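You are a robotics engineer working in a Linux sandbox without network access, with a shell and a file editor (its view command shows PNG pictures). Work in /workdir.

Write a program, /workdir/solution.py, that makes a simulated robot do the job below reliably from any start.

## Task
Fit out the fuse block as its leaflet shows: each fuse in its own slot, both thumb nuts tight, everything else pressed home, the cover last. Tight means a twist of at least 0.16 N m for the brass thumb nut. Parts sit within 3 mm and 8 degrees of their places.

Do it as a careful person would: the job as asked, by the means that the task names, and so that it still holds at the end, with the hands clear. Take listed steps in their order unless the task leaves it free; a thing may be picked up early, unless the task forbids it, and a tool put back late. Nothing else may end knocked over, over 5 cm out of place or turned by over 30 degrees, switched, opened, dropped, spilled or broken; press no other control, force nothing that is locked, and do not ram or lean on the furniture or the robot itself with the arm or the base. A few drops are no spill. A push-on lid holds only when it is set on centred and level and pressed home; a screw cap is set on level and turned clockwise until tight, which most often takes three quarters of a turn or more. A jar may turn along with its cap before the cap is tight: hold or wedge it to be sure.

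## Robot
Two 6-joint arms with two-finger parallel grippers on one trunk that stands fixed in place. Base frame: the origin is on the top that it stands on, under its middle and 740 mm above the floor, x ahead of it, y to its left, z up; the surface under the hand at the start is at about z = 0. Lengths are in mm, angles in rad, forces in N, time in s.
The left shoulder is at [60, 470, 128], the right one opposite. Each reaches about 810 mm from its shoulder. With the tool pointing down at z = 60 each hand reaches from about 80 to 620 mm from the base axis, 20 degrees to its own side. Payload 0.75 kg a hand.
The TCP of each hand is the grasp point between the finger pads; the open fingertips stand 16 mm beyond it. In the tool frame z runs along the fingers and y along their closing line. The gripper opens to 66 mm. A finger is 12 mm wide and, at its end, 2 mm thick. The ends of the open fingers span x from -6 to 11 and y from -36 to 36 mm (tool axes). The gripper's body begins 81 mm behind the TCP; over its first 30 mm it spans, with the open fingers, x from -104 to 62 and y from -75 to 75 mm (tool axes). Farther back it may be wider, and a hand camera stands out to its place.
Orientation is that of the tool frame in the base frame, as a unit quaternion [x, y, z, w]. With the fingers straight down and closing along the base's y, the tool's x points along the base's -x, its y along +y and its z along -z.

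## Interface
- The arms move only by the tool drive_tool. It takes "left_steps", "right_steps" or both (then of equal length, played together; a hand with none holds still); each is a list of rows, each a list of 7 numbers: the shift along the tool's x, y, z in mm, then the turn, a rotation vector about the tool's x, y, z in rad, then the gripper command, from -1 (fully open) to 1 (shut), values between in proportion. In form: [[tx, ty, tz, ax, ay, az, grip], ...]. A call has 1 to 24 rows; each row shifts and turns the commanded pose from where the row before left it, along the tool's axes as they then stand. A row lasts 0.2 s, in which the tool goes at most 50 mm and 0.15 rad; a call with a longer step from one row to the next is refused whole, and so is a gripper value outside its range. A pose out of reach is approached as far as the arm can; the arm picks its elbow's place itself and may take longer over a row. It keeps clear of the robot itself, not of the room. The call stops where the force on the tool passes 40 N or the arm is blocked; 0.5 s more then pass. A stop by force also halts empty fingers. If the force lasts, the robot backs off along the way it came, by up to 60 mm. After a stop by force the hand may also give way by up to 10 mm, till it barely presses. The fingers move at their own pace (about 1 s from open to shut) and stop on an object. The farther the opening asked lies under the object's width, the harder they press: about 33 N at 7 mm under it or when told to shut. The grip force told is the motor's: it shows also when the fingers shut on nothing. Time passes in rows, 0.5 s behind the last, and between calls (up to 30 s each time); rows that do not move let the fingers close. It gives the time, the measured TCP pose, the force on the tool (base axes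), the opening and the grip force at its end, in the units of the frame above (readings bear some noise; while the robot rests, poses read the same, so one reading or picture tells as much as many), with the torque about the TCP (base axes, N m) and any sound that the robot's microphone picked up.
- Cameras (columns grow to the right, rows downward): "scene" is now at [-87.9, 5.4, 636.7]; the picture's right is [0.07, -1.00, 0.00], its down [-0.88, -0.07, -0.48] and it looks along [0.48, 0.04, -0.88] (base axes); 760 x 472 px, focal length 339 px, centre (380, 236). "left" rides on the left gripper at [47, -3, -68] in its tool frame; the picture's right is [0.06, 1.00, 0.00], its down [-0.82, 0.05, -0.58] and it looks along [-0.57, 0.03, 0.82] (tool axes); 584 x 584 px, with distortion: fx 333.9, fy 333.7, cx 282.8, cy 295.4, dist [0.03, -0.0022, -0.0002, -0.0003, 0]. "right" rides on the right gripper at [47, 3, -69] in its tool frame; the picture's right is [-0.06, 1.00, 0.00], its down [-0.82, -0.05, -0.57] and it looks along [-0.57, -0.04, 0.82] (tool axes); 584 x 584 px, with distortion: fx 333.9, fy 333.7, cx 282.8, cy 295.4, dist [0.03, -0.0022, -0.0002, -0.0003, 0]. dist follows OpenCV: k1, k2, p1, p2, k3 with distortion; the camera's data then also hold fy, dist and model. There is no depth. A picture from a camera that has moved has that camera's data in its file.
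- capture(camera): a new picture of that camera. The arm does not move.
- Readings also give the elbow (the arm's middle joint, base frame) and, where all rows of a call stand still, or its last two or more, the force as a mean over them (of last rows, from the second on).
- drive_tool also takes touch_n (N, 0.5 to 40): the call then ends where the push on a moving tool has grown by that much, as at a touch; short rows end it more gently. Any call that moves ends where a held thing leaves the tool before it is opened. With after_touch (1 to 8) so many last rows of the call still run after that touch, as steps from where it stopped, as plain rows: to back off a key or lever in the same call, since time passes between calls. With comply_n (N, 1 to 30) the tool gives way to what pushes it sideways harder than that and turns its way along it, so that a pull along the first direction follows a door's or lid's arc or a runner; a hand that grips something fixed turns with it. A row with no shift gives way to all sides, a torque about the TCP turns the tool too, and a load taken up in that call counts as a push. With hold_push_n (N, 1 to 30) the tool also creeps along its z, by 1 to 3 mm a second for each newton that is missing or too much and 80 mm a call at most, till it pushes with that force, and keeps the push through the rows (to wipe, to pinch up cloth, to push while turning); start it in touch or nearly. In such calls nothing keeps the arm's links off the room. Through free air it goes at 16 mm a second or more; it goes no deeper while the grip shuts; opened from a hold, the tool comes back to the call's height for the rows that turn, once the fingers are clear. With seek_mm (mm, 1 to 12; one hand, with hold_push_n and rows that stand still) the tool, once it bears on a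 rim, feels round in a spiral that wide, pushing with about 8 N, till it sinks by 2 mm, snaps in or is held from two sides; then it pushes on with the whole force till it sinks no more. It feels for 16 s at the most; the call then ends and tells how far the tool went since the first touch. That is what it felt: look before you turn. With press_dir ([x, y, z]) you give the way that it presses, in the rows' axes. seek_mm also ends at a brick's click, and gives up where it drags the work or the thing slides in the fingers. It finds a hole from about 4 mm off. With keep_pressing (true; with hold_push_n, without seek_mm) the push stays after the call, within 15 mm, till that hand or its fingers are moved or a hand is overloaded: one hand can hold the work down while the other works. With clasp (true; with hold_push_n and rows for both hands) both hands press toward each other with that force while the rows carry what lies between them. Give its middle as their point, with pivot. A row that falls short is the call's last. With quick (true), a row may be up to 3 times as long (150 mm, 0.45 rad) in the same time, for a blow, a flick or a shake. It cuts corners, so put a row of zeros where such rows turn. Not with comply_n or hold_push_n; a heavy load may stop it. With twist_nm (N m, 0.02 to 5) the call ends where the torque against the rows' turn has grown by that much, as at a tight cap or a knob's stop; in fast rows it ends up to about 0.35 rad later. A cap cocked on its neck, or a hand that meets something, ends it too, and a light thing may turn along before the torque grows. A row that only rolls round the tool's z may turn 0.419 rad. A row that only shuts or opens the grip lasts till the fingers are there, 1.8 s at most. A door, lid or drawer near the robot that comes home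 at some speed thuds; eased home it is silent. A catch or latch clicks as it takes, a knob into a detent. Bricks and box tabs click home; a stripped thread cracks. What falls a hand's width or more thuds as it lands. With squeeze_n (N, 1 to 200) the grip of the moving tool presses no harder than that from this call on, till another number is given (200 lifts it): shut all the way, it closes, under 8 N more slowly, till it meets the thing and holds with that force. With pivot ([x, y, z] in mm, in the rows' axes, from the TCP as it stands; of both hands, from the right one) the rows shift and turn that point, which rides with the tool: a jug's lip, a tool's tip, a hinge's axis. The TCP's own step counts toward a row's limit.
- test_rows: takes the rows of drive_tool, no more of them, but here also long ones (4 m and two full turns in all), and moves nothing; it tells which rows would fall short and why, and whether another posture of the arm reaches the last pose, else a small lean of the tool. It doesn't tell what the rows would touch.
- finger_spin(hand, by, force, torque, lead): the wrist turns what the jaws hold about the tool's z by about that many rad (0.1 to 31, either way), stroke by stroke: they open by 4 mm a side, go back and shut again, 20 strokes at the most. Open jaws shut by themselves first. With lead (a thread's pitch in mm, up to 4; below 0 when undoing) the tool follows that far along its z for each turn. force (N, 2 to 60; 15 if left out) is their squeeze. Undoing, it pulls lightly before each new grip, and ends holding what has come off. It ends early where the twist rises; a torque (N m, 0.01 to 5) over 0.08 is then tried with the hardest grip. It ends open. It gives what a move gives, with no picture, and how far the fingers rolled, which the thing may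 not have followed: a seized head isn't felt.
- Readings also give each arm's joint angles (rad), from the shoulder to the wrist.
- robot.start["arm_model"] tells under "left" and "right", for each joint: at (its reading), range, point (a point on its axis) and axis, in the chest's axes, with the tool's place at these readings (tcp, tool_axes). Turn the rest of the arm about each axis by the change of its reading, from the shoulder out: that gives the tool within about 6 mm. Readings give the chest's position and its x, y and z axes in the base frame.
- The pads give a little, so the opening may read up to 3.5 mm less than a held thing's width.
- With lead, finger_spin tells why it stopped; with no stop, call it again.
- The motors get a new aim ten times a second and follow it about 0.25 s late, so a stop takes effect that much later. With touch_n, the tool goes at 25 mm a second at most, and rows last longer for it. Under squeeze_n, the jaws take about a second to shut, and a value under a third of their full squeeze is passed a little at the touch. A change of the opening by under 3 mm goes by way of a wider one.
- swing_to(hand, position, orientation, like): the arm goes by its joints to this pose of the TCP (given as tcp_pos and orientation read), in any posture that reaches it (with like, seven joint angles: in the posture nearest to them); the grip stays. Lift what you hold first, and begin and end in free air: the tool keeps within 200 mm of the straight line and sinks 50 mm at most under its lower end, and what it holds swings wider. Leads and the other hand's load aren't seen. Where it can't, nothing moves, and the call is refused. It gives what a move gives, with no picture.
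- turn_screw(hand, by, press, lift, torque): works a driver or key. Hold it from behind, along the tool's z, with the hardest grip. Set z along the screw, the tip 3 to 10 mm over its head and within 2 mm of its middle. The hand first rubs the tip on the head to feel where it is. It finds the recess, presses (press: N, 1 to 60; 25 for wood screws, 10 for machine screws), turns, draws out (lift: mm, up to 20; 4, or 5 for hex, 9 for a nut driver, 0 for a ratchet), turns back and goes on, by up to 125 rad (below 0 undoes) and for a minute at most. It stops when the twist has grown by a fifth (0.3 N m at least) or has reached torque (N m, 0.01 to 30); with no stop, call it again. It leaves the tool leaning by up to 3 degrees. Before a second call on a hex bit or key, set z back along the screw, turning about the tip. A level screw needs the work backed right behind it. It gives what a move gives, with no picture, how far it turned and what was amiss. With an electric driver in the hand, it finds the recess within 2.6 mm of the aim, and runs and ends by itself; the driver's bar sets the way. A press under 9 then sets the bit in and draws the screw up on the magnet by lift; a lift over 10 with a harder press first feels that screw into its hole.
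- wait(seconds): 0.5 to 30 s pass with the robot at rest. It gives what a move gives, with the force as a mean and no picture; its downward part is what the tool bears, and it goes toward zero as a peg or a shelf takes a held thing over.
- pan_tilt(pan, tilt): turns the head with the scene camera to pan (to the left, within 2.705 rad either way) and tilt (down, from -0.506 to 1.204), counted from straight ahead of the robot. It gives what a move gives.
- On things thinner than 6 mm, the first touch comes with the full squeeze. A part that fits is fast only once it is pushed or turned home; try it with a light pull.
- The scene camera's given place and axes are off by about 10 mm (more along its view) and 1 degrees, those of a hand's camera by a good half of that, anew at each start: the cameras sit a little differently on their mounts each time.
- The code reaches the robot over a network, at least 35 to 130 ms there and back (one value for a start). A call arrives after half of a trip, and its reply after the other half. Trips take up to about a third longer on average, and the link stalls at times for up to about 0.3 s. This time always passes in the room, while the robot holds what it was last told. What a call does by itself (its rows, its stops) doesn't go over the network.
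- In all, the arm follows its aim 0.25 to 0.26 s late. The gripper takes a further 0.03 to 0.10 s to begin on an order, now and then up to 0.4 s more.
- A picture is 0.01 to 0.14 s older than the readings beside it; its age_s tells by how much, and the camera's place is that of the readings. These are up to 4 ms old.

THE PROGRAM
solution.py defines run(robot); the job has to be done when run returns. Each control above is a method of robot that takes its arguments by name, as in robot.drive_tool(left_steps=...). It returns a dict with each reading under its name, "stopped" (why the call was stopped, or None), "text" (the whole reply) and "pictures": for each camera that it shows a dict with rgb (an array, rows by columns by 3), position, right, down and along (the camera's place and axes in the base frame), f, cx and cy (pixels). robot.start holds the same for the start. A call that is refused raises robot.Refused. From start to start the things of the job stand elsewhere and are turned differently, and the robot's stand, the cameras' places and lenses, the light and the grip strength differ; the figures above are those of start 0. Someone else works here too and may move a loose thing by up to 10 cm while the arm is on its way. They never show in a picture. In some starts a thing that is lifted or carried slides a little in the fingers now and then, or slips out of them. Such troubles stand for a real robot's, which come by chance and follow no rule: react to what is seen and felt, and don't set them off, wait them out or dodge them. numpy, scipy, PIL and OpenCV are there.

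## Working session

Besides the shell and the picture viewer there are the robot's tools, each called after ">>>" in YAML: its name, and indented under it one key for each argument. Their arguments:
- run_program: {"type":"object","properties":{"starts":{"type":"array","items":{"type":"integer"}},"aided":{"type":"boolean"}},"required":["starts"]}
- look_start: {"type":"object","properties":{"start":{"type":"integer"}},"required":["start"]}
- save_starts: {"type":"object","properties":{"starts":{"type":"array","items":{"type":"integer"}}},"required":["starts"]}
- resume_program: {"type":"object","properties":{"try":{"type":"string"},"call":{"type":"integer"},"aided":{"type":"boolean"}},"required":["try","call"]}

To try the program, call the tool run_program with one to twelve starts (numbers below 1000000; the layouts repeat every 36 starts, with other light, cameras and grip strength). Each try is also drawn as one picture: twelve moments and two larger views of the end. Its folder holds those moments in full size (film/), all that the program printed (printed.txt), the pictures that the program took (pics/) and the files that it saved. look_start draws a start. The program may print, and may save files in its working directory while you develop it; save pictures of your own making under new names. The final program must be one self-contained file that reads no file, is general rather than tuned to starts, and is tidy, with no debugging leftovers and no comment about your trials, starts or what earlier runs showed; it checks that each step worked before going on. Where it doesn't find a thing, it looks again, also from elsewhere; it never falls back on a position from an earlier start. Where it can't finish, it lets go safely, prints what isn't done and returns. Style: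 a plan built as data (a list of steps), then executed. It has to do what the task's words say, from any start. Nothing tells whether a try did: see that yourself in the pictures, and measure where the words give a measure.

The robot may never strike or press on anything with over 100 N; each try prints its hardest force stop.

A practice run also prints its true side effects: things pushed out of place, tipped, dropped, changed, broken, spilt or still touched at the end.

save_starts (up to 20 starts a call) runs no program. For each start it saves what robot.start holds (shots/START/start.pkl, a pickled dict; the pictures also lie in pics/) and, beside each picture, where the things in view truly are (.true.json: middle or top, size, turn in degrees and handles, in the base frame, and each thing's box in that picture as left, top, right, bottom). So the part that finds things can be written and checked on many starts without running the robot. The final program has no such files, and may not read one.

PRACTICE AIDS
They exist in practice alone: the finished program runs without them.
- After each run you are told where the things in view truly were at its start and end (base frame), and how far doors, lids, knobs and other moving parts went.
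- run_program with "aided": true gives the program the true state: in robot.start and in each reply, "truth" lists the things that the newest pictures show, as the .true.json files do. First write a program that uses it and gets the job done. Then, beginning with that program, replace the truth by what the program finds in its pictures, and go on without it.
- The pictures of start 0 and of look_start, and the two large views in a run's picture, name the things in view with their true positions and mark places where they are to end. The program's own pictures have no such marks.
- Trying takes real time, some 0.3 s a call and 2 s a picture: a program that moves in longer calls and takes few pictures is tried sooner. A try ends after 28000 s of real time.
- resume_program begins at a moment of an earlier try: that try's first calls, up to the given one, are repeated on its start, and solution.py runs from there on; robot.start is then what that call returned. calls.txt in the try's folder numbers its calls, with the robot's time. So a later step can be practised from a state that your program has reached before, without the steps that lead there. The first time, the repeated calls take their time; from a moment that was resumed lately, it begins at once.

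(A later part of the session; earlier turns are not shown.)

```bash
cd /workdir; ls; wc -l src/*; cat build.sh; cat src/pa_job.py
```

```text
build.sh
dev
mont.py
only.json.034
only.json.off
pics
runs
shots
solution.py
src
src_032
src_033
src_035
src_old
start0
view
   90 src/p1_base.py
  279 src/p2_arm.py
  306 src/p3_vision.py
  118 src/p4_shapes.py
  133 src/p5_room.py
   71 src/p6_parts.py
  121 src/p7_search.py
  277 src/p8_bench.py
  145 src/p9_grasp.py
  369 src/pa_job.py
 1909 total
#!/bin/bash
# build.sh        -> dev/fb.py only;  build.sh dev -> also solution.py with harness;  build.sh final -> tidy solution.py
cd /workdir; python3 - "$1" <<'PY'
import glob,sys
src='\n\n'.join(open(f).read() for f in sorted(glob.glob('/workdir/src/p*.py')))
dev=src+'\n\n'+open('/workdir/dev/harness.py').read()
open('/workdir/dev/fb.py','w').write(dev)
final=''.join(l for l in src.splitlines(True) if '#DBG' not in l)
open('/workdir/dev/final.py','w').write(final)
compile(dev,'dev','exec'); compile(final,'final','exec')
if sys.argv[1]=='dev': open('/workdir/solution.py','w').write(dev)
if sys.argv[1]=='final': open('/workdir/solution.py','w').write(final)
PY
# ---------------------------------------------------------------- the work

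ATTEMPTS = 7
DRAG = 45          # how far a part is drawn out of a tight place
NUT_THREAD = 5.5   # how far a nut runs on the thread
TIGHT = 0.21       # the twist to which it is taken, in N m
SHOWING = (300, 100, 270, -110, -60, 0)   # the left hand shows the flasher's blades to the right one, or mirrored


class Fitter:
    """Picks up, carries and fits the parts."""

    def __init__(self, bench):
        self.bench = bench
        self.hold = None     # of the part in hand
        self.shunned = []    # poses of a hand in which a pick has failed

    def carry(self, tool, rest=1):
        self.bench.travel(self.hold.arm, self.hold.arm.nearest(tool), self.hold.load, rest)
        self.check_hold()

    def check_hold(self):
        if not self.hold.sound:
            raise Setback(f"the fingers stand {self.hold.arm.opening} mm apart on the {self.hold.kind.name}")

    def pick(self, hold, reach):
        arm, kind, tool = hold.arm, hold.kind, reach.tool
        up = way_in(arm, tool)
        clear = apply(reach.part, kind.corners)[:, 2].max() - apply(tool, TIP)[2] + 6
        arm.set_opening(reach.opening)
        self.bench.travel(arm, arm.nearest(shift(*up * (clear + 14)) @ tool), rest=2)
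        view = arm.look()
        ray = (reach.part - view.pose)[:3, 3]
        spread = [2.5 * (ray[2] / norm(ray)) ** 2, 2.5, 0, 0, 0, 0.04 * (kind.turns != ROUND)]
        seen, match = fit(kind.shape, [view], reach.part, spread, turn(z=np.arctan2(ray[1], ray[0])),
                          self.bench.screens, effort=200)
        note("hover", arm.side, gap(reach.part, seen)[:3], gap(reach.part, seen)[5] / DEG, match)  #DBG
        if match < 0.7 * kind.sure or norm(gap(reach.part, seen)[:3]) > 8:
            raise Setback(f"the {kind.name} is not where it was seen")
        seen = seen if match > kind.sure else reach.part
        tool = seen @ inv(reach.part) @ tool
        arm.settle(shift(*up * clear) @ tool)
        arm.move(shift(z=-1.2 * reach.grounded) @ tool, learn=False)
        note("down", gap(tool, arm.pose())[:3])  #DBG
        if (arm.pose() - tool)[2, 3] > 1.5:
            arm.move(shift(z=-1 - 1.2 * reach.grounded) @ tool, learn=False)
        if arm.miss(tool) > 3.5 or (arm.pose() - tool)[2, 3] > 3:
            raise Setback(f"the fingers do not get down beside the {kind.name}")
        if reach.askew:
            arm.set_opening(0, squeeze_n=4)
            note("gently", arm.opening, arm.reply[arm.side + "_finger_force"])  #DBG
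        arm.set_opening(0, squeeze_n=200)
        arm.drive([], rest=1)
        offset = apply(inv(arm.pose()) @ seen, hold.pinch) - apply(hold.held, hold.pinch)
        self.hold = replace(hold, held=shift(*offset * [1, 0, 1]) @ hold.held)
        note("shut", offset, arm.opening, arm.reply[arm.side + "_finger_force"])  #DBG
        self.check_hold()
        arm.rise(35)
        self.check_hold()

    def look_in_hand(self):
        """Takes a picture, and corrects the hold along the fingers' width, where the grip does not centre the part."""
        hold, view = self.hold, self.hold.arm.look()
        seen, match = fit(hold.kind.shape, [view], view.hand @ hold.held, [2, 0, 0, 0, 0, 0], view.hand, effort=100)
        note("in hand", gap(hold.held, inv(view.hand) @ seen)[0], match)  #DBG
        note_truth(hold, view)  #DBG
        if match > 0.25:
            hold.held = inv(view.hand) @ seen
        return view

    def release(self, opening):
        arm = self.hold.arm
        arm.press(3)
        arm.set_opening(opening)
        self.hold = None
        arm.rise(40)

    def put_down(self, stage):
        hold, arm = self.hold, self.hold.arm
        reach = (best_reach(hold, stage, self.bench.room(), put_slacks(hold.kind))
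                 or best_reach(hold, stage, self.bench.room(hints=False), put_slacks(hold.kind)))
        if reach is None:
            raise Setback(f"there is no room to put the {hold.kind.name} down")
        note("put", arm.side, stage[:3, 3], reach.cost)  #DBG
        self.carry(shift(z=22) @ reach.tool)
        arm.move(shift(z=5) @ reach.tool, 40)
        arm.move(shift(z=-1) @ reach.tool, 12, learn=False)
        self.bench.hints.append(Hint(hold.kind, 1, np.r_[apply(stage, hold.kind.middle)[:2], apply(stage, hold.kind.corners)[:, 2].min()]))
        self.release(reach.opening)

    def drag(self, kind, pose):
        """Draws a part that the fingers do not get round toward the open table, under their shut tips."""
        bench, body = self.bench, apply(pose, kind.shape[0].corners)
        way = bench.way_out(body.mean(0))
        top, bearing = np.r_[body.mean(0)[:2], body[:, 2].max()] + 2 * way, np.arctan2(way[1], way[0])
        room, options = bench.room(), []
        for arm, spin, lean in product(bench.arms, range(0, 360, 45), (0, 15, 30, 45)):
            tool = pointing(top, bearing + spin * DEG, lean * DEG, bearing) @ shift(*-TIP)
            postures = [arm.solve(shift(*step) @ tool) for step in (0 * way, DRAG * way, 25 * arm.upward(tool))]
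            if all(q is not None for q in postures) and np.ptp(postures, axis=0).max() < 1 and arm.from_foot(tool, 0) > FOOT + 18:
                cost = MARGIN_COSTS.get(room.margin(tool, hand_points(0)), 50) + lean / 30 + 0.2 / min(map(arm.leeway, postures))
                options.append((cost, arm, tool))
        if not options:
            raise Setback(f"no hand gets at the {kind.name}")
        _, arm, tool = min(options, key=lambda option: option[0])
        note("drag", arm.side, top, way, tool[:3, 2], _)  #DBG
        self.touch(arm, tool)
        arm.move(shift(*DRAG * way - [0, 0, 4]) @ tool, learn=False)
        note("dragged", gap(tool, arm.pose())[:3], arm.reply[arm.side + "_contact_force"])  #DBG
        arm.rise(40)
        bench.hints.append(Hint(kind, 1, (top + DRAG * way) * [1, 1, 0]))

    def touch(self, arm, tool):
        """Shuts the empty fingers and brings them down on what lies at the pose."""
        arm.set_opening(0, squeeze_n=200)
        self.bench.travel(arm, arm.nearest(arm.lifted(tool, 25)))
        arm.settle(arm.lifted(tool, 6))
        arm.move(shift(z=-4) @ tool, 12, learn=False)
        note("touch", gap(tool, arm.pose())[:3], arm.reply[arm.side + "_contact_force"])  #DBG

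    def press_home(self, top, force):
        """Presses on a part with the shut fingers, their ends lying across it."""
        arm = self.bench.nearest_first(top)[0]
        tools = [pointing(top, heading(self.bench.block) + yaw) @ shift(*-TIP) for yaw in (-PI / 2, PI / 2)]
        self.touch(arm, max(tools, key=lambda tool: -np.inf if arm.solve(tool) is None else arm.leeway(arm.solve(tool))))
        arm.press(force)
        note("pressed", apply(arm.pose(), TIP) - top, arm.reply[arm.side + "_contact_force"])  #DBG
        arm.press(3)
        arm.rise(40)

    def fetch(self, kind, pose, seat):
        """Gets the part into a hold in which it can be fitted, putting it down on the way where need be."""
        bench = self.bench
        for _ in range(6):
            bench.forget(kind, pose)
            plan = sum(apart(tool[:3, 3], apply(pose, kind.middle)) < 30 for tool in self.shunned) != 2 and (
                plan_pick(bench, bench.room(), kind, pose, seat, self.shunned)
                or plan_pick(bench, bench.room(hints=False), kind, pose, seat, self.shunned))
            try:
                if not plan:
                    self.shunned.append(shift(*apply(pose, kind.middle)))
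                    self.drag(kind, pose)
                    pose = bench.find(kind)
                    continue
                hold, reach, stage = plan
                note("pick", hold.arm.side, reach.tool[:3, 3], "z", reach.tool[:3, 2], "x", reach.tool[:3, 0], reach.opening, reach.cost, hold.arm.solve(reach.tool))  #DBG
                self.shunned.append(reach.tool)
                self.pick(hold, reach)
                self.shunned.pop()
            except Setback:
                bench.hints.append(Hint(kind, 1, apply(pose, kind.middle) * [1, 1, 0]))
                raise
            if stage is None:
                return
            self.put_down(stage)
            pose = bench.examine(kind, [hold.arm.look()], bench.hints[-1].point)
            if pose is None:
                bench.strays.add(kind)
                pose = bench.find(kind)
        raise Setback(f"the {kind.name} does not come into a hold that serves")

    def find_blades(self):
        """Shows the flasher's underside to the other hand's camera, to learn which way its blades run."""
        hold, bench = self.hold, self.bench
        watcher = bench.arms[hold.arm is bench.arms[0]]
        self.carry(mirrored(hold.arm, *SHOWING), rest=3)
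        for elevation, bearing in ((20, -70), (10, -90), (25, -55)):
            tips = apply(hold.arm.pose() @ hold.held, [0, 0, 5])
            aim = mirrored(watcher, 0, 0, 0, bearing, -elevation - 30, 0)
            ray = mirrored(watcher, 0, 0, 0, bearing, -elevation - 90, 0)[:3, 2]
            bench.travel(watcher, watcher.solve(shift(*tips - 120 * ray - (aim @ watcher.mount)[:3, 3]) @ aim), rest=3, alone=False)
            view = watcher.look()
            part = hold.arm.pose() @ hold.held
            starts = [part @ turn(z=i * PI / 18) for i in range(18)]
            seen, match = fit(FLASHER_BLADES, [view], starts, [3, 3, 1, 0, 0, 0.1], part, effort=1500)
            note("blades", (inv(part) @ seen)[:3, 3], heading(inv(part) @ seen) / DEG, match)  #DBG
            if match > 0.3:
                hold.held, hold.turns = hold.held @ turn(z=heading(inv(part) @ seen)), 2
                return
        raise Setback("the flasher's blades are not to be made out")

    def insert(self, seat):
        """One try at taking the part in hand home."""
        hold, arm, kind, bench = self.hold, self.hold.arm, self.hold.kind, self.bench
        reach = best_reach(hold, seat, bench.room(hints=False), seating=True)
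        if reach is None:
            raise Setback(f"the {kind.name} cannot be fitted as it is held")
        self.carry(shift(z=kind.entry + 15) @ reach.tool, rest=2)
        seat = bench.block_in(self.look_in_hand()) @ inv(bench.block) @ reach.part

        def over_seat(height):
            return shift(z=height) @ seat @ inv(hold.held)

        def offset():
            return (arm.pose() @ hold.held - seat)[:3, 3]

        def at(tag): note("  ", tag, (inv(seat) @ arm.pose() @ hold.held)[:3, 3], rotvec(inv(seat) @ arm.pose() @ hold.held) / DEG, arm.reply[arm.side + "_contact_force"], arm.opening, arm.sounds)  #DBG
        note("insert", arm.side, reach.tool[:3, 2], reach.cost, arm.q)  #DBG
        arm.sounds = ""
        arm.settle(over_seat(kind.entry + 4))
        at("over")  #DBG
        for height in np.linspace(kind.entry - kind.bite, 0, 2 + int(kind.entry / 8)):
            arm.move(over_seat(height), 12, learn=False)
            at(round(height))  #DBG
            if offset()[2] > max(height + 2, 4.5) or kind.bite < 3:
                arm.seek(max(kind.push / 2, 8), 4)
                at("seek")  #DBG
                if offset()[2] > height + 2:
                    break
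            if offset()[2] < 2 or arm.snapped:
                break
        sunk = offset()[2] < kind.entry - 2
        for force in (kind.push, kind.push + 8):
            if sunk and norm(offset()[:2]) < 5 and not (arm.snapped if kind.push else offset()[2] < 3.5):
                arm.press(force)
                at("press")  #DBG
        self.check_hold()
        if arm.snapped if kind.push else offset()[2] < 4.5 and norm(offset()[:2]) < 6:
            self.release(reach.opening)
            if kind in FUSES:
                with suppress(Setback):
                    self.press_home(apply(seat, [0, 0, kind.corners[:, 2].max() + 1]), kind.push)
            if kind.push and not arm.snapped:
                raise Setback(f"the {kind.name} has popped out again")
            return True
        if not sunk and offset()[2] < kind.entry + 8:   # it stands on the rim, which tells how far it sticks out
            hold.held = inv(arm.pose()) @ shift(z=kind.entry - offset()[2]) @ arm.pose() @ hold.held
        arm.move(shift(z=kind.entry + 15 - offset()[2]) @ arm.pose(), learn=False)
        if sunk and kind in FUSES:
            raise Setback(f"the {kind.name} has given way in the fingers")
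        return False

    def recover(self, kind):
        """Lays down what is in hand, or notes where it was lost, and lifts the hands."""
        bench, hold = self.bench, self.hold
        bench.strays.add(kind)
        if hold and hold.sound:
            room = bench.room()
            options = [(reach.cost, i, stage) for i, stage in enumerate(stages(bench, kind))
                       if (reach := best_reach(hold, stage, room, put_slacks(kind)))]
            for _, _, stage in sorted(options)[:3]:
                with suppress(Setback):
                    self.put_down(stage)
                    break
        if self.hold:
            bench.hints.append(Hint(kind, 1, apply(hold.arm.pose(), TIP) * [1, 1, 0]))
            self.hold = None
        for arm in bench.arms:
            if arm.grip == 1:
                arm.set_opening(max(kind.widths) + 8)
            if arm.pose()[2, 3] < 130:
                with suppress(Setback):
                    arm.rise(40)

    def fit(self, kind, seat):
        """Takes a part of the kind from the table to its seat, and a nut on till it is tight."""
        bench, at_seat = self.bench, False
        for _ in range(ATTEMPTS):
            try:
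                pose = bench.look_at_seat(kind, seat) if at_seat else None
                if pose is None or kind.push or (pose - seat)[2, 3] > 3:
                    self.fetch(kind, bench.find(kind) if pose is None else pose, seat)
                    if kind is FLASHER:
                        self.find_blades()
                    if not any(self.insert(seat) for _ in range(3)):
                        raise Setback(f"the {kind.name} does not go home")
                if kind is NUT:
                    self.tighten(seat @ shift(z=-NUT_THREAD))
                break
            except Setback as setback:
                print(f"Setback: {setback}.")
                note("SETBACK", setback)  #DBG
                at_seat = (not (self.hold and self.hold.sound)
                           and any(apart(apply(arm.pose(), TIP), seat[:3, 3]) < 25 for arm in bench.arms))
                self.recover(kind)
                if isinstance(setback, Lost):
                    raise
        else:
            raise Setback(f"the {kind.name} is not in after {ATTEMPTS} attempts")
        bench.loose.remove(kind)
        bench.hints = [hint for hint in bench.hints if hint.kind in bench.loose]
        bench.fixed += kind.things(seat @ shift(z=-NUT_THREAD * (kind is NUT)))

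    def tighten(self, seat):
        """Runs the nut down in strokes that keep the fingers off the strip's body, then pulls it tight."""
        bench = self.bench
        middle = heading(bench.block) + PI * ((inv(bench.block) @ seat)[0, 3] > 0)

        def at(yaw, across=0.7):
            return pointing(seat[:3, 3] + [0, 0, 22], middle + yaw * DEG) @ shift(-across)

        def line_up(pose):
            for _ in range(3):
                x, y, z, _, _, roll = gap(np.eye(4), inv(pose) @ arm.pose())
                if abs(x) < 1.4 and abs(y) < 2 and -2.2 < z < 3.2 and abs(roll) < 4 * DEG:
                    break
                arm.settle(shift(z=18) @ pose)
                arm.move(pose, learn=False)

        def stroke(pose, squeeze, angle, step, twist):
            """Gives how far the hand turned till the twist stopped it, or None if it turned freely."""
            line_up(correction @ pose)
            arm.set_opening(0, squeeze_n=squeeze)
            if abs(arm.opening + 1 - NUT.widths[0]) > 3:
                raise Setback("the nut is not between the fingers")
            before = arm.q[5]
            stop = arm.roll(angle, step, twist_nm=twist)
            turned = (arm.q[5] - before) * arm.chain.sense
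            note("stroke", squeeze, turned / DEG, (inv(correction @ pose) @ arm.pose())[:3, 3], arm.opening, arm.reply[arm.side + "_torque"][2], bool(stop), arm.sounds)  #DBG
            arm.set_opening(30)
            arm.roll(-turned, 0.41)
            return turned if stop else None

        choices = [(arm, first) for first in range(45, -1, -5) for arm in bench.nearest_first(seat[:3, 3])
                   if all(arm.solve(at(yaw)) is not None for yaw in range(-45, first + 1, 5))]
        if not choices:
            raise Setback("no hand can turn the nut")
        arm, first = choices[0]
        arm.set_opening(30)
        bench.travel(arm, arm.nearest(shift(z=34) @ at(first)), rest=2)
        correction = bench.block_in(arm.look()) @ inv(bench.block)
        pulls = 0
        for _ in range(50):
            if pulls == 0 and stroke(at(first), 20, (first + 45) * DEG, 0.27, 0.1) is None:
                continue
            turned = stroke(at(min(first, 20), 2), 200, 0.6, 0.025, TIGHT)
            if pulls and turned is not None and turned < 12 * DEG:
                arm.rise(40)
                return
            pulls = 0 if turned is None else pulls + 1
        raise Setback("the nut does not come tight")


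@dataclass
class Step:
    kind: Kind
    seat: np.ndarray   # in the block's frame

    def __str__(self):
        return f"{self.kind.name} at ({self.seat[0, 3]:.0f}, {self.seat[1, 3]:.0f})"


PLAN = [
    Step(STRIP, shift(0, STUD_Y, 2.3)),
    *(Step(NUT, shift(x, STUD_Y, 4 + NUT_THREAD)) for x in STUD_XS),
    *(Step(BOOT, shift(x, STUD_Y, 18)) for x in STUD_XS),
    *(Step(kind, shift(FUSE_X, y, -7)) for kind, y in zip(FUSES[::-1], FUSE_YS[::-1])),
    *(Step(RELAY, shift(SOCKET_X, y, -10.5)) for y in RELAY_YS),
    Step(FLASHER, shift(SOCKET_X, FLASHER_Y, -10.5)),
    Step(COVER, shift(z=-26) @ turn(z=PI / 2)),
]


def run(robot):
    bench = Bench(robot, [step.kind for step in PLAN])
    fitter, remaining = Fitter(bench), list(PLAN)
    try:
        bench.calibrate()
        bench.take_stock()
        while remaining:
            checkpoint(fitter, remaining)  #DBG
            fitter.fit(remaining[0].kind, bench.block @ remaining[0].seat)
            remaining.pop(0)
        print("The block is fitted out.")
    except Setback as setback:
        print(f"Stopped: {setback}. Not fitted: {'; '.join(map(str, remaining))}.")
    for arm in bench.arms:
        with suppress(Setback):
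            bench.park(arm)
```

```bash
cd /workdir; cat src/p1_base.py src/p2_arm.py
```

```text
"""Fit out the fuse block: strip, thumb nuts, boots, fuses, relays, flasher, cover.

Lengths are in mm and angles in rad. A pose is a 4 x 4 matrix, in the base frame unless its name says otherwise.
"""
from contextlib import suppress
from dataclasses import dataclass, replace
from functools import cached_property, partial
from itertools import product

import cv2
import numpy as np
from scipy.spatial.transform import Rotation

cv2.setNumThreads(1)
PI = np.pi
DEG = PI / 180


class Setback(Exception):
    """A step did not work out; the message says what was seen or felt."""


class Lost(Setback):
    """A part is not found, wherever the hands look."""


# ---------------------------------------------------------------- poses

def shift(x=0.0, y=0.0, z=0.0):
    pose = np.eye(4)
    pose[:3, 3] = x, y, z
    return pose


def turn(x=0.0, y=0.0, z=0.0):
    pose = np.eye(4)
    pose[:3, :3] = cv2.Rodrigues(np.array([x, y, z], float))[0]
    return pose


def inv(pose):
    out = np.eye(4)
    out[:3, :3] = pose[:3, :3].T
    out[:3, 3] = -pose[:3, 3] @ pose[:3, :3]
    return out


def apply(pose, points):
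    return np.asarray(points, float) @ pose[:3, :3].T + pose[:3, 3]


def rotvec(pose):
    return Rotation.from_matrix(pose[:3, :3]).as_rotvec()


def nudge(pose, step):
    """The pose shifted by step[:3] and turned about its own origin by step[3:], both along the outer axes."""
    out = turn(*step[3:]) @ pose
    out[:3, 3] = pose[:3, 3] + step[:3]
    return out


def gap(start, end):
    """The step for which nudge(start, step) is end."""
    return np.r_[end[:3, 3] - start[:3, 3], rotvec(end[:3, :3] @ start[:3, :3].T)]


def heading(pose):
    return np.arctan2(pose[1, 0], pose[0, 0])


def wrap(angle, period=2 * PI):
    return (angle + period / 2) % period - period / 2


def norm(vectors):
    return np.sqrt(np.einsum("...i,...i", vectors, vectors))


def apart(a, b):
    return norm((a - b)[..., :2])


def jacobian(function, x, step=1e-2):
    value = function(x)
    return value, np.array([function(x + step * unit) - value for unit in np.eye(len(x))]).T / step


DOWN = turn(y=PI)
LEVER = np.array([1, 1, 1, 200, 200, 200.0])   # weighs shifts against turns
# ---------------------------------------------------------------- arm

MOVING_JOINTS = [0, 1, 3, 4, 5, 6]
UPPER_ARM = np.array([59.55, 0, 300.0])
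FOREARM = 300.0
HAND_LENGTH = 199.7
FULL_OPENING = 66.0
FOOT, FOOT_BULGE = 108, 138   # an arm lets its fingers come to within this of its own axis: at best, and in any pose
STIFFNESS = np.array([43, 265, 227, 10, 37, 10.4]) * 1000   # of the joints, N mm a rad


def row(step, grip):
    return [*map(float, step[:3, 3]), *map(float, rotvec(step)), grip]


def grip_for(opening):
    return float(np.clip(1 - 2 * opening / FULL_OPENING, -1, 1))


class Chain:
    """Kinematics of one arm: waist, shoulder, elbow and a spherical wrist."""

    def __init__(self, model, chest):
        self.shoulder = np.array(model["point"][1]) + chest
        self.sense = np.sign(model["axis"][0][2])
        self.limits = np.array(model["range"])[MOVING_JOINTS]

    def frames(self, q):
        """The frames of waist, shoulder, elbow, forearm roll, wrist, hand roll and TCP."""
        steps = (shift(*self.shoulder) @ turn(z=self.sense * q[0]), turn(y=q[1]), shift(*UPPER_ARM) @ turn(y=q[2]),
                 shift(z=FOREARM) @ turn(z=self.sense * q[3]), turn(y=q[4]), turn(z=self.sense * q[5]),
                 shift(z=HAND_LENGTH))
        frames = [steps[0]]
        for step in steps[1:]:
            frames.append(frames[-1] @ step)
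        return frames

    def pose(self, q):
        return self.frames(q)[-1]

    def jacobian(self, q):
        frames = self.frames(q)
        axes = np.array([f[:3, 2] * self.sense if j in (0, 3, 5) else f[:3, 1] for j, f in enumerate(frames[:6])])
        levers = frames[6][:3, 3] - np.array([f[:3, 3] for f in frames[:6]])
        return np.vstack([np.cross(axes, levers).T, axes.T])

    def solve(self, pose):
        """Joint angles for the pose, with the elbow up and the wrist bent down; None if out of reach."""
        wrist = apply(pose, [0, 0, -HAND_LENGTH]) - self.shoulder
        upper, span = norm(UPPER_ARM), norm(wrist)
        if not 150 < span < upper + FOREARM - 10:
            return None
        azimuth = np.arctan2(wrist[1], wrist[0])
        slope = np.arctan2(norm(wrist[:2]), wrist[2])
        shoulder = (slope - np.arccos((upper ** 2 + span ** 2 - FOREARM ** 2) / (2 * upper * span))
                    - np.arctan2(UPPER_ARM[0], UPPER_ARM[2]))
        forearm = slope + np.arccos((FOREARM ** 2 + span ** 2 - upper ** 2) / (2 * FOREARM * span))
        rest = (turn(z=azimuth) @ turn(y=forearm)).T @ pose
        return np.array([self.sense * azimuth, shoulder, forearm - shoulder, self.sense * np.arctan2(rest[1, 2], rest[0, 2]),
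                         np.arccos(np.clip(rest[2, 2], -1, 1)), self.sense * np.arctan2(rest[2, 1], -rest[2, 0])])


class Arm:
    """One arm with its hand camera. q holds the motors' readings; the true joints lie at q + offsets."""

    def __init__(self, robot, side):
        self.robot, self.side = robot, side
        start = robot.start
        self.chain = Chain(start["arm_model"][side], np.array([0, 0, round(start["chest position"][2])]))
        self.offsets = np.zeros(6)
        self.lag = np.zeros(6)   # aim minus reading, for each joint
        self.bias = np.zeros(6)   # what the lag has been beyond the expected
        self.adrift = True       # whether the lag is only guessed, as after a stop
        self.grip = -1.0
        self.sounds = ""   # all that was heard since this was last emptied
        self.read(start)
        self.given_mount = inv(self.chain.pose(self.q)) @ given_pose(start["pictures"][side])
        self.mount = self.given_mount
        self.table_colour = None   # as this hand's camera sees it

    def read(self, reply):
        read_pose = shift(*reply[self.side + "_tcp_pos"])
        read_pose[:3, :3] = Rotation.from_quat(reply[self.side + "_orientation"]).as_matrix()
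        q = np.array(reply[self.side + "_joint angles"])[MOVING_JOINTS]
        weights = np.array([15, 15, 15, 1500, 1500, 1500])   # the pose's reading refines the joints' coarser ones
        matrix = np.vstack([self.chain.jacobian(q) * weights[:, None], 1000 * np.eye(6)])
        wanted = np.r_[gap(self.chain.pose(q), read_pose) * weights, np.zeros(6)]
        self.q = q + np.linalg.lstsq(matrix, wanted, rcond=None)[0]
        self.opening = reply[self.side + "_opening"]
        self.sounds += str(reply.get("heard", ""))
        self.reply = reply  #DBG

    def pose(self, q=None):
        return self.chain.pose((self.q if q is None else q) + self.offsets)

    def solve(self, pose):
        """The readings at which the hand has the pose; None if it is out of reach or beyond a joint's range."""
        q = self.chain.solve(pose)
        return None if q is None or self.leeway(q - self.offsets) < 0.03 else q - self.offsets

    def leeway(self, q):
        """How far the posture is from the joints' limits, from a folded elbow and from a straight wrist."""
        return min(np.min(q - self.chain.limits[:, 0]), np.min(self.chain.limits[:, 1] - q), 2.65 - q[2], q[4] - 0.1)

    def nearest(self, pose):
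        """The readings for the pose, which is drawn toward the middle of the arm's range till it is in reach."""
        outward = (pose[:3, 3] - self.chain.shoulder) * [1, 1, 0]
        for pull in np.linspace(0, 350 - norm(outward), 20):
            q = self.solve(shift(*outward / norm(outward) * pull) @ pose)
            if q is not None:
                return q
        return None

    def from_foot(self, pose, opening):
        """How far the nearer finger stands from the axis of the arm's foot."""
        return apart(apply(pose, [[0, -opening / 2, 0], [0, opening / 2, 0]]), self.chain.shoulder).min()

    def upward(self, pose):
        """The way up from the pose, for a mm of height. Near the arm's foot it leads outward too."""
        outward = (pose[:3, 3] - self.chain.shoulder) * [1, 1, 0]
        return outward / norm(outward) * np.clip((FOOT_BULGE + 30 - norm(outward)) / 20, 0, 0.7) + [0, 0, 1]

    def lifted(self, pose, height):
        near = np.clip(100 - pose[2, 3], 0, min(height, 60))
        return shift(*self.upward(pose) * near + [0, 0, height - near]) @ pose

    def admits(self, poses, opening):
        """Whether the arm's guard against meeting its own foot lets the open fingers go through the poses."""
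        inward = (self.chain.shoulder - poses[-1][:3, 3]) * [1, 1, 0]
        poses = [shift(*1.5 * inward / norm(inward)) @ pose for pose in poses]
        stops = [self.nearest(pose) for pose in (self.lifted(self.pose(), 80), self.lifted(poses[0], 100), *poses)]
        if any(q is None for q in stops):
            return False
        aims = [self.q + self.lag] + [q + self.expected_lag(q, np.sign(q - stops[-2])) for q in stops]
        path = [self.chain.pose(a + (b - a) * share) for a, b in zip(aims, aims[1:]) for share in (0, 0.25, 0.5, 0.75)]
        path.append(self.chain.pose(aims[-1]))
        rows = [row(inv(a) @ b, grip_for(opening)) for a, b in zip(path, path[1:])]
        try:
            text = self.robot.test_rows(**{self.side + "_steps": rows})["text"]
            note("admits", poses[-1][:3, 3], poses[-1][:3, 2], opening, round(self.from_foot(poses[-1], opening)), text[:150])  #DBG
            return "fall short" not in text
        except self.robot.Refused:
            return False

    def look(self):
        return View(self.robot.capture(camera=self.side)["pictures"][self.side], self, self.q)

    def rows(self, aims):
        """Rows that lead the commanded pose through the given joint aims."""
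        rows, last = [], self.q + self.lag
        for aim in aims:
            if len(rows) and np.abs(aim - last).max() < 1e-6:
                continue
            for count in range(1, 60):
                poses = [self.chain.pose(last + (aim - last) * i / count) for i in range(count + 1)]
                steps = [inv(a) @ b for a, b in zip(poses, poses[1:])]
                if all(norm(s[:3, 3]) < 45 and norm(rotvec(s)) < 0.145 for s in steps):
                    break
            rows += [row(step, self.grip) for step in steps]
            last = aim
        return rows

    def drive(self, aims, rest=0, **options):
        """Goes through the aims, then rests for some rows. Gives the reason for a stop, or None."""
        rows = self.rows(aims) + [[0.0] * 6 + [self.grip]] * rest
        return self.play(rows, aims[-1] if len(aims) else self.q + self.lag, **options)

    def play(self, rows, aim, **options):
        short = False
        for first in range(0, len(rows), 24):
            reply = self.robot.drive_tool(**{self.side + "_steps": rows[first:first + 24]}, **options)
            self.read(reply)
            short |= "out of reach" in reply["text"]
            if reply["stopped"]:
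                self.lose_aim()
                return reply["stopped"]
        self.lag = aim - self.q
        if short:
            note("out of reach", reply["text"][reply["text"].find("out of reach"):][:170].split("\n")[0])  #DBG
            self.lose_aim()
        return None

    def lose_aim(self):
        self.bias, self.adrift = np.zeros(6), True
        self.lag = self.expected_lag(self.q, 0)

    def set_opening(self, opening, **options):
        self.grip = grip_for(opening)
        return self.drive([], rest=1, **options)

    def expected_lag(self, q, direction):
        """How far each joint trails its aim: by its sag, and by its friction in the direction of travel."""
        reach = norm((self.chain.frames(q)[4][:3, 3] - self.chain.shoulder)[:2])
        sag = np.array([0, -0.047 * reach, -10.5, 0, 0, 0])
        friction = np.array([4.5, 0.028 * reach, 9.0, 2.5, 2.0, 4.0])
        return (sag + friction * direction) / 1000 + self.bias

    def swing(self, q):
        """Goes to the joint angles by the joints, which also makes the commanded pose known."""
        self.bias = np.zeros(6)
        aim = q + self.expected_lag(q, 0)
        pose = self.chain.pose(aim)
        try:
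            self.read(self.robot.swing_to(hand=self.side, position=pose[:3, 3].tolist(),
                                          orientation=Rotation.from_matrix(pose[:3, :3]).as_quat().tolist(),
                                          like=np.insert(aim, 2, 0).tolist()))
            self.lag, self.adrift = aim - self.q, False
        except self.robot.Refused:
            self.lose_aim()

    def move(self, pose, speed=25.0, learn=True):
        """One steady move to the pose, leading each joint by its lag."""
        goal = self.nearest(pose)
        if goal is None or np.abs(goal - self.q).max() > 1:
            raise Setback(f"the {self.side} arm is at the end of its range")
        before, way = self.q, goal - self.q
        direction = np.sign(way) * (np.abs(way) > [0.001, 0.0015, 0.002, 0.002, 0.002, 0.004])
        lead = self.expected_lag(goal, direction)
        count = int(np.clip(norm(gap(self.pose(), pose) * LEVER) / (0.2 * speed) + 1.5, 1, 20))
        self.check(self.drive([before + lead + way * i / count for i in range(count + 1)]))
        if learn:
            self.bias += 0.5 * np.abs(direction) * np.clip(goal - self.q, -0.01, 0.01)

    def rise(self, height):
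        self.move(self.lifted(self.pose(), height), 70, learn=False)

    def miss(self, pose):
        """How far the TCP lies from the pose, the height counting less."""
        return norm((self.pose() - pose)[:3, 3] * [1, 1, 0.3])

    def settle(self, pose, tolerance=1.1):
        """Moves through free air to the pose, and again while the TCP lies beyond the tolerance."""
        for count in range(6):
            if self.adrift:
                self.swing(self.q)
            self.move(pose)
            if self.miss(pose) < (tolerance if count < 2 else 2.2):
                return
            self.adrift = self.miss(pose) > 5
        raise Setback(f"the {self.side} hand does not settle where it is sent")

    def press(self, force):
        """Bears down where the tool stands, beyond the joints' friction."""
        load = self.chain.jacobian(self.q)[2] * -force / STIFFNESS
        self.drive([self.q + load + self.expected_lag(self.q, np.array([0, 1, 0, 0, 0, 0]) * (force > 0))], rest=1)

    def seek(self, force, width):
        """Feels round for a hole below, and pushes into it."""
        if not self.drive([], 2, hold_push_n=force, seek_mm=width, press_dir=(-self.pose()[2, :3]).tolist()):
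            self.swing(self.q)

    def roll(self, angle, step, **options):
        """Rolls the tool about its z in rows of that step. Gives the reason for a stop, or None."""
        count = int(abs(angle) / step) + 1
        aim = self.q + self.lag + np.eye(6)[5] * angle * self.chain.sense
        return self.play([[0.0] * 5 + [float(angle / count), self.grip]] * count, aim, **options)

    def follow(self, path, rest=1):
        """Travels through the postures."""
        if self.adrift:
            self.swing(self.q)
        self.bias = np.zeros(6)
        self.check(self.drive([q + self.expected_lag(q, 0) for q in path], rest))
        if self.miss(self.pose(path[-1])) > 40:
            note("fell far short", self.side, gap(self.pose(), self.pose(path[-1])), path[-1])  #DBG
            self.lose_aim()
            raise Setback(f"the {self.side} arm falls short")
        if norm(gap(self.pose(), self.pose(path[-1])) * LEVER) > 20:
            note("fell short", self.side, gap(self.pose(), self.pose(path[-1])), path[-1])  #DBG
            self.swing(path[-1])

    @property
    def snapped(self):
        """Whether a part was heard to snap in, and not to pop out after that."""
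        return self.sounds.rfind("snap") > self.sounds.rfind("pop")

    def check(self, stop):
        if stop:
            raise Setback(f"the {self.side} arm {stop.split(';')[0]}")
```

```bash
cd /workdir; cat src/p6_parts.py src/p9_grasp.py
```

```text
# ---------------------------------------------------------------- the parts; each has its origin at its foot, z up as fitted

UPRIGHT, ON_SIDE, ON_END, ON_HEAD = np.eye(4), turn(x=PI / 2), turn(y=PI / 2), turn(x=PI)
ROUND = 12   # the number of turns about z that stand for all turns


@dataclass(eq=False)
class Kind:
    name: str
    shape: list           # its solids, the body first
    paint: str            # the colour by which it is searched for
    patch: tuple          # length, width and height of that colour as it lies
    sure: float           # the match from which a fit to pictures is taken for it
    turns: int            # how many turns about z leave it the same
    lies: tuple           # the ways in which it can rest, the usual one first
    widths: tuple         # of the body, for fingers that close along x, y and z (0: not so)
    pinch: tuple          # how high the fingers take it, and how far their ends reach beyond that
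    entry: float          # how high over its seat it meets the studs or the slots
    bite: float           # how far beyond that it is first sent
    push: float           # the force that snaps it home, in N (0: it only rests there)
    lean: float = 30      # how far the hand may lean to fit it, in degrees

    @cached_property
    def corners(self):
        return np.vstack([solid.corners for solid in self.shape] + [np.zeros(3)])

    @cached_property
    def middle(self):
        return self.shape[0].corners.mean(0)

    @cached_property
    def radius(self):
        return norm(self.corners[:, :2]).max()

    def laid(self, point, attitude):
        """The pose in that attitude that rests on the height of the point, with the body over it."""
        middle = apply(attitude, self.middle)
        return shift(*point - np.r_[middle[:2], apply(attitude, self.corners)[:, 2].min()]) @ attitude

    def things(self, pose):
        return [apply(pose, solid.corners) for solid in self.shape]


def blades(length, height, places, paint):
    return [box(length, 0.8, 0, height, paint=paint, at=place) for place in places]


def fuse(colour):
    shape = [box(18.4, 5.8, 7.9, 19.8, paint=colour)] + blades(4.8, 7.9, [shift(-4.63), shift(4.63)], None)
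    return Kind(f"{colour} fuse", shape, colour, (13, 13, 5), 0.4 if colour == "white" else 0.33, 2,
                (ON_SIDE, ON_HEAD, UPRIGHT, ON_END), (19, 6, 20), (15.5, 3.5), 7, 1.5, 20, lean=45)


STRIP = Kind("main fuse strip", [box(24, 18, 1.6, 14, paint="purple"), box(76, 16, 0, 1.6, paint="copper"),
                                 *(drum(4, -0.1, 1.7, at=shift(x)) for x in STUD_XS)],
             "purple", (20, 20, 12), 0.4, 2, (UPRIGHT, ON_HEAD, ON_SIDE), (24, 18, 14), (8, 4.5), 26, 5, 0)
NUT = Kind("thumb nut", [drum(11.8, 4, 13, paint="brass"), drum(3.2, 13, 13.1), drum(6.5, 0, 4), drum(3.2, -0.1, 0)],
           "brass", (22, 22, 12), 0.44, ROUND, (UPRIGHT, ON_HEAD, ON_SIDE), (23, 0, 13), (8.5, 4.5), 19, 5, 0)
BOOT = Kind("stud boot", [drum(7.5, 0, 15, chamfer=2.4, paint="red"), drum(2.8, -0.1, 0)],
            "red", (13, 13, 12), 0.57, ROUND, (UPRIGHT, ON_SIDE, ON_HEAD), (15, 0, 15), (8.5, 4.5), 10.5, 5, 15)
RELAY = Kind("relay", [box(28, 28, 11, 36.3, paint="black grey"),
                       *blades(6.3, 11, [turn(z=i * PI / 2) @ shift(y=8.42) for i in range(4)], None)],
             "black grey", (28, 28, 34), 0.35, 4, (UPRIGHT, ON_SIDE, ON_HEAD), (28, 0, 0), (26, 7), 10.5, 1.5, 30)
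FLASHER_BLADES = blades(6.3, 11, [shift(y=-6), shift(y=6)], "brass")
FLASHER = Kind("flasher", [drum(14.7, 14.5, 44.5), drum(14.9, 11, 14.5, paint="black")],
               "grey", (27, 27, 45), 0.39, ROUND, (UPRIGHT, ON_SIDE, ON_HEAD), (29, 0, 0), (29, 8), 10.5, 1.5, 30, lean=0)
COVER = Kind("cover", [box(54.5, 12.8, 70.5, 95, paint="black"), box(197, 117, 0, 70.5)],
             "black", (54, 13, 92), 0.45, 2, (UPRIGHT,), (54.5, 13, 0), (83, 9), 26, 5, 27)
FUSES = [fuse(colour) for colour in ("red", "yellow", "orange", "green", "blue", "white")]
STANDING_FUSE = (19, 6, 18)   # its patch of colour
TIPPED_PATCHES = ((STRIP, "copper", (76, 16, 14)), (FLASHER, "brass", (10, 10, 15)), (FLASHER, "brass", (10, 10, 39)))
# ---------------------------------------------------------------- choosing how to hold a part

STAGE = (22, 47, 0)   # where a fuse is laid on the block, to be taken again at a slant
REGRASP = 3.0         # the cost of putting a part down and taking it again
MARGIN_COSTS = {1: 5.0, 4: 1.2, 10: 0.3, 22: 0.0}
# Slacks: how a hand may be shifted or turned against a part in its own axes, and about the vertical, and at what cost.
EXACT = ((np.eye(4), 0, 0),)
LOOSE = EXACT + ((shift(z=-3), 0, 3),) + tuple(slack for side in (-1, 1) for slack in (
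    (shift(x=side * 3), 0, 1.5), (turn(x=side * 15 * DEG), 0, 3),
    *((shift(x), side * yaw * DEG, cost + abs(x) / 3) for yaw, cost in ((14, 2), (26, 4), (38, 8)) for x in (0, -3, 3))))
TOPPLED = EXACT + tuple((turn(y=side * angle * DEG), 0, cost) for side in (-1, 1) for angle, cost in ((35, 2.5), (60, 6)))
ROLLED = EXACT + tuple((turn(x=side * 42 * DEG), 0, 25) for side in (-1, 1))


@dataclass(eq=False)
class Hold:
    """A way in which an arm holds a part."""
    arm: Arm
    kind: Kind
    width: float
    held: np.ndarray    # the part's pose in the tool frame
    pinch: np.ndarray   # the point of the part that lies between the pads
    turns: int
    cost: float

    @property
    def sound(self):
        """Whether the fingers stand as far apart as the part is wide."""
        return abs(self.arm.opening + 1.2 - self.width) < 3

    @property
    def load(self):
        return apply(self.held, np.vstack([solid.points for solid in self.kind.shape] + [self.kind.corners]))


@dataclass
class Reach:
    """A pose of the hand at a part."""
    cost: float
    part: np.ndarray   # the part's pose, turned about its axis as the hold needs it
    tool: np.ndarray
    opening: float
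    grounded: bool     # whether the fingertips come down to what the part lies on
    askew: bool        # whether the closing fingers have to turn the part


def holds(arms, kind):
    """All holds, but for turns of the part that leave it the same."""
    (height, beyond), (along_x, along_y, along_z) = kind.pinch, kind.widths
    grips = [(along_x, height, turn(z=PI / 2), 0, 180), (along_y, height, np.eye(4), 0, 180)]
    grips += [(along_z, np.ptp(kind.corners[:, 2]) / 2, turn(x=side * PI / 2), 1.5, 180) for side in (-1, 1)]
    if kind is STRIP:   # its plate lets the fingers at the ends of the body only from above
        grips[0] = along_x, height + 2.5, turn(z=PI / 2), 4, 45
    return [Hold(arm, kind, width, inv(shift(z=z) @ jaws @ turn(y=tip * DEG) @ DOWN @ shift(*[0, 0, beyond] - TIP)),
                 np.array([0, 0, z]), kind.turns, cost)
            for arm in arms for width, z, jaws, cost, most in grips if width
            for tip in range(-165, 181, 15) if abs(tip) <= most]


def way_in(arm, tool):
    """The direction from which the open fingers come to the pose, between their own planes."""
    up = arm.upward(tool)
    return up - (up @ tool[:3, 1]) * tool[:3, 1]


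def best_reach(hold, pose, room, slacks=EXACT, seating=False, shunned=()):
    """The cheapest pose in which the hand has that hold on a part at the pose, or None."""
    arm, kind, best = hold.arm, hold.kind, None
    pinch = shift(*apply(hold.held, hold.pinch))
    for (slack, yaw, cost), spin in product(slacks, range(hold.turns)):
        part = pose @ turn(z=2 * PI * spin / hold.turns)
        tool = nudge(part @ inv(hold.held) @ pinch @ slack, [0, 0, 0, 0, 0, yaw]) @ inv(pinch)
        lean = np.arccos(np.clip(-tool[2, 2], -1, 1)) / DEG
        if lean > (kind.lean + 12 if seating else 50):
            continue
        cost += hold.cost + (lean / 20) ** 2 + 6 * (lean > 38 and tool[2, 3] < BLOCK_TOP)
        if not seating:   # better if the fingers close level, and if the camera sees the part from above
            cost += 6 * abs(tool[2, 1]) + 0.5 * ((tool @ arm.mount)[2, 2] > -0.4)
        cost += 5 * sum(norm(gap(tool, other) * LEVER) < 30 for other in shunned)
        if (best and cost >= best.cost) or arm.solve(tool) is None:
            continue
        if slacks is TOPPLED or slacks is ROLLED:
            tool = shift(z=np.min(apply(part, kind.corners)[:, 2]) - np.min(apply(tool, hold.load)[:, 2])) @ tool
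        across, along, _ = np.abs(apply(inv(tool) @ part, kind.corners)).T
        span = 2 * np.max(along[across < 22], initial=0) * (yaw != 0)
        if span > hold.width + 14:
            continue
        for play, extra in ((8, 0),) if seating else ((14, 0), (7, 1)):
            opening = min(max(hold.width + play, span + 2 + play / 2), FULL_OPENING)
            hand = hand_points(opening)
            tips = apply(tool, hand[hand[:, 2] > TIP[2] - 10])
            rise = np.max(room.widened[0](tips) + 0.5 - tips[:, 2])
            raised = shift(z=max(rise, 0)) @ tool
            above = shift(*20 * way_in(arm, raised)) @ raised
            postures = [arm.solve(raised), arm.solve(above)]
            from_foot = arm.from_foot(raised, opening)
            if (rise > (1.5 if seating else 4.5) or from_foot < FOOT or any(q is None for q in postures)
                    or abs(postures[0] - postures[1]).max() > 1):
                continue
            total = cost + extra + MARGIN_COSTS.get(room.margin(raised, hand), np.inf) + 0.1 / min(map(arm.leeway, postures))
            total += 1.5 * max(0, rise - 1.5) * (lean < 38) + 0.1 * max(0, FOOT_BULGE - from_foot)
            overlap = TIP[2] - apply(inv(raised) @ part, hold.pinch)[2]   # too little lets a part that is askew squirt out
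            total += 4 * abs(yaw) * max(0, 2.5 - overlap)
            if total < (best.cost if best else np.inf) and (from_foot > FOOT_BULGE + 6 or arm.admits([above, raised], opening)):
                best = Reach(total, part, raised, opening, rise > 0, yaw != 0)
    return best


def put_slacks(kind):
    return TOPPLED if kind in FUSES else ROLLED if kind is STRIP else EXACT


def stages(bench, kind):
    """The poses in which a part may be put down on its way."""
    poses = [kind.laid(spot, turn(z=quarter * PI / 2) @ lie) for spot, free in bench.free_spots() if free > kind.radius + 8
             for lie in kind.lies[:1 if kind in FUSES else None]
             for quarter in range(1 if lie is not ON_SIDE and kind.turns > 2 else 4)]
    if kind in FUSES:
        poses += [bench.block @ kind.laid(np.array(STAGE), turn(z=yaw) @ ON_SIDE) for yaw in (0, PI)]
    return poses


def plan_pick(bench, room, kind, pose, seat, shunned):
    """The cheapest way from the pose to the seat: the first hold, its reach, and where to put the part down (or None)."""
    def reaches(place, **options):
        return {hold: reach for hold in choices if (reach := best_reach(hold, place, room, **options))}

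    def cheapest(picks):
        return min(((reach.cost + onward[hold][0], hold) for hold, reach in picks.items() if hold in onward),
                   key=lambda choice: choice[0], default=(np.inf, None))

    choices = holds(bench.arms, kind)
    picks = reaches(pose, slacks=LOOSE, shunned=shunned)
    onward = {hold: (reach.cost, None) for hold, reach in reaches(seat, seating=True).items()}
    if picks and cheapest(picks)[0] > min(reach.cost for reach in picks.values()) + min(onward.values(), default=[0])[0] + REGRASP:
        stops = [(stage, reaches(stage, slacks=put_slacks(kind)), reaches(stage, shunned=shunned))
                 for stage in stages(bench, kind)]
        for stage, puts, retakes in 3 * stops:
            rest = REGRASP + cheapest(retakes)[0]
            for hold, put in puts.items():
                if put.cost + rest < onward.get(hold, [np.inf])[0]:
                    onward[hold] = put.cost + rest, stage
    cost, hold = cheapest(picks)
    note("plan", kind.name, len(picks), cost)  #DBG
    return hold and (hold, picks[hold], onward[hold][1])
```

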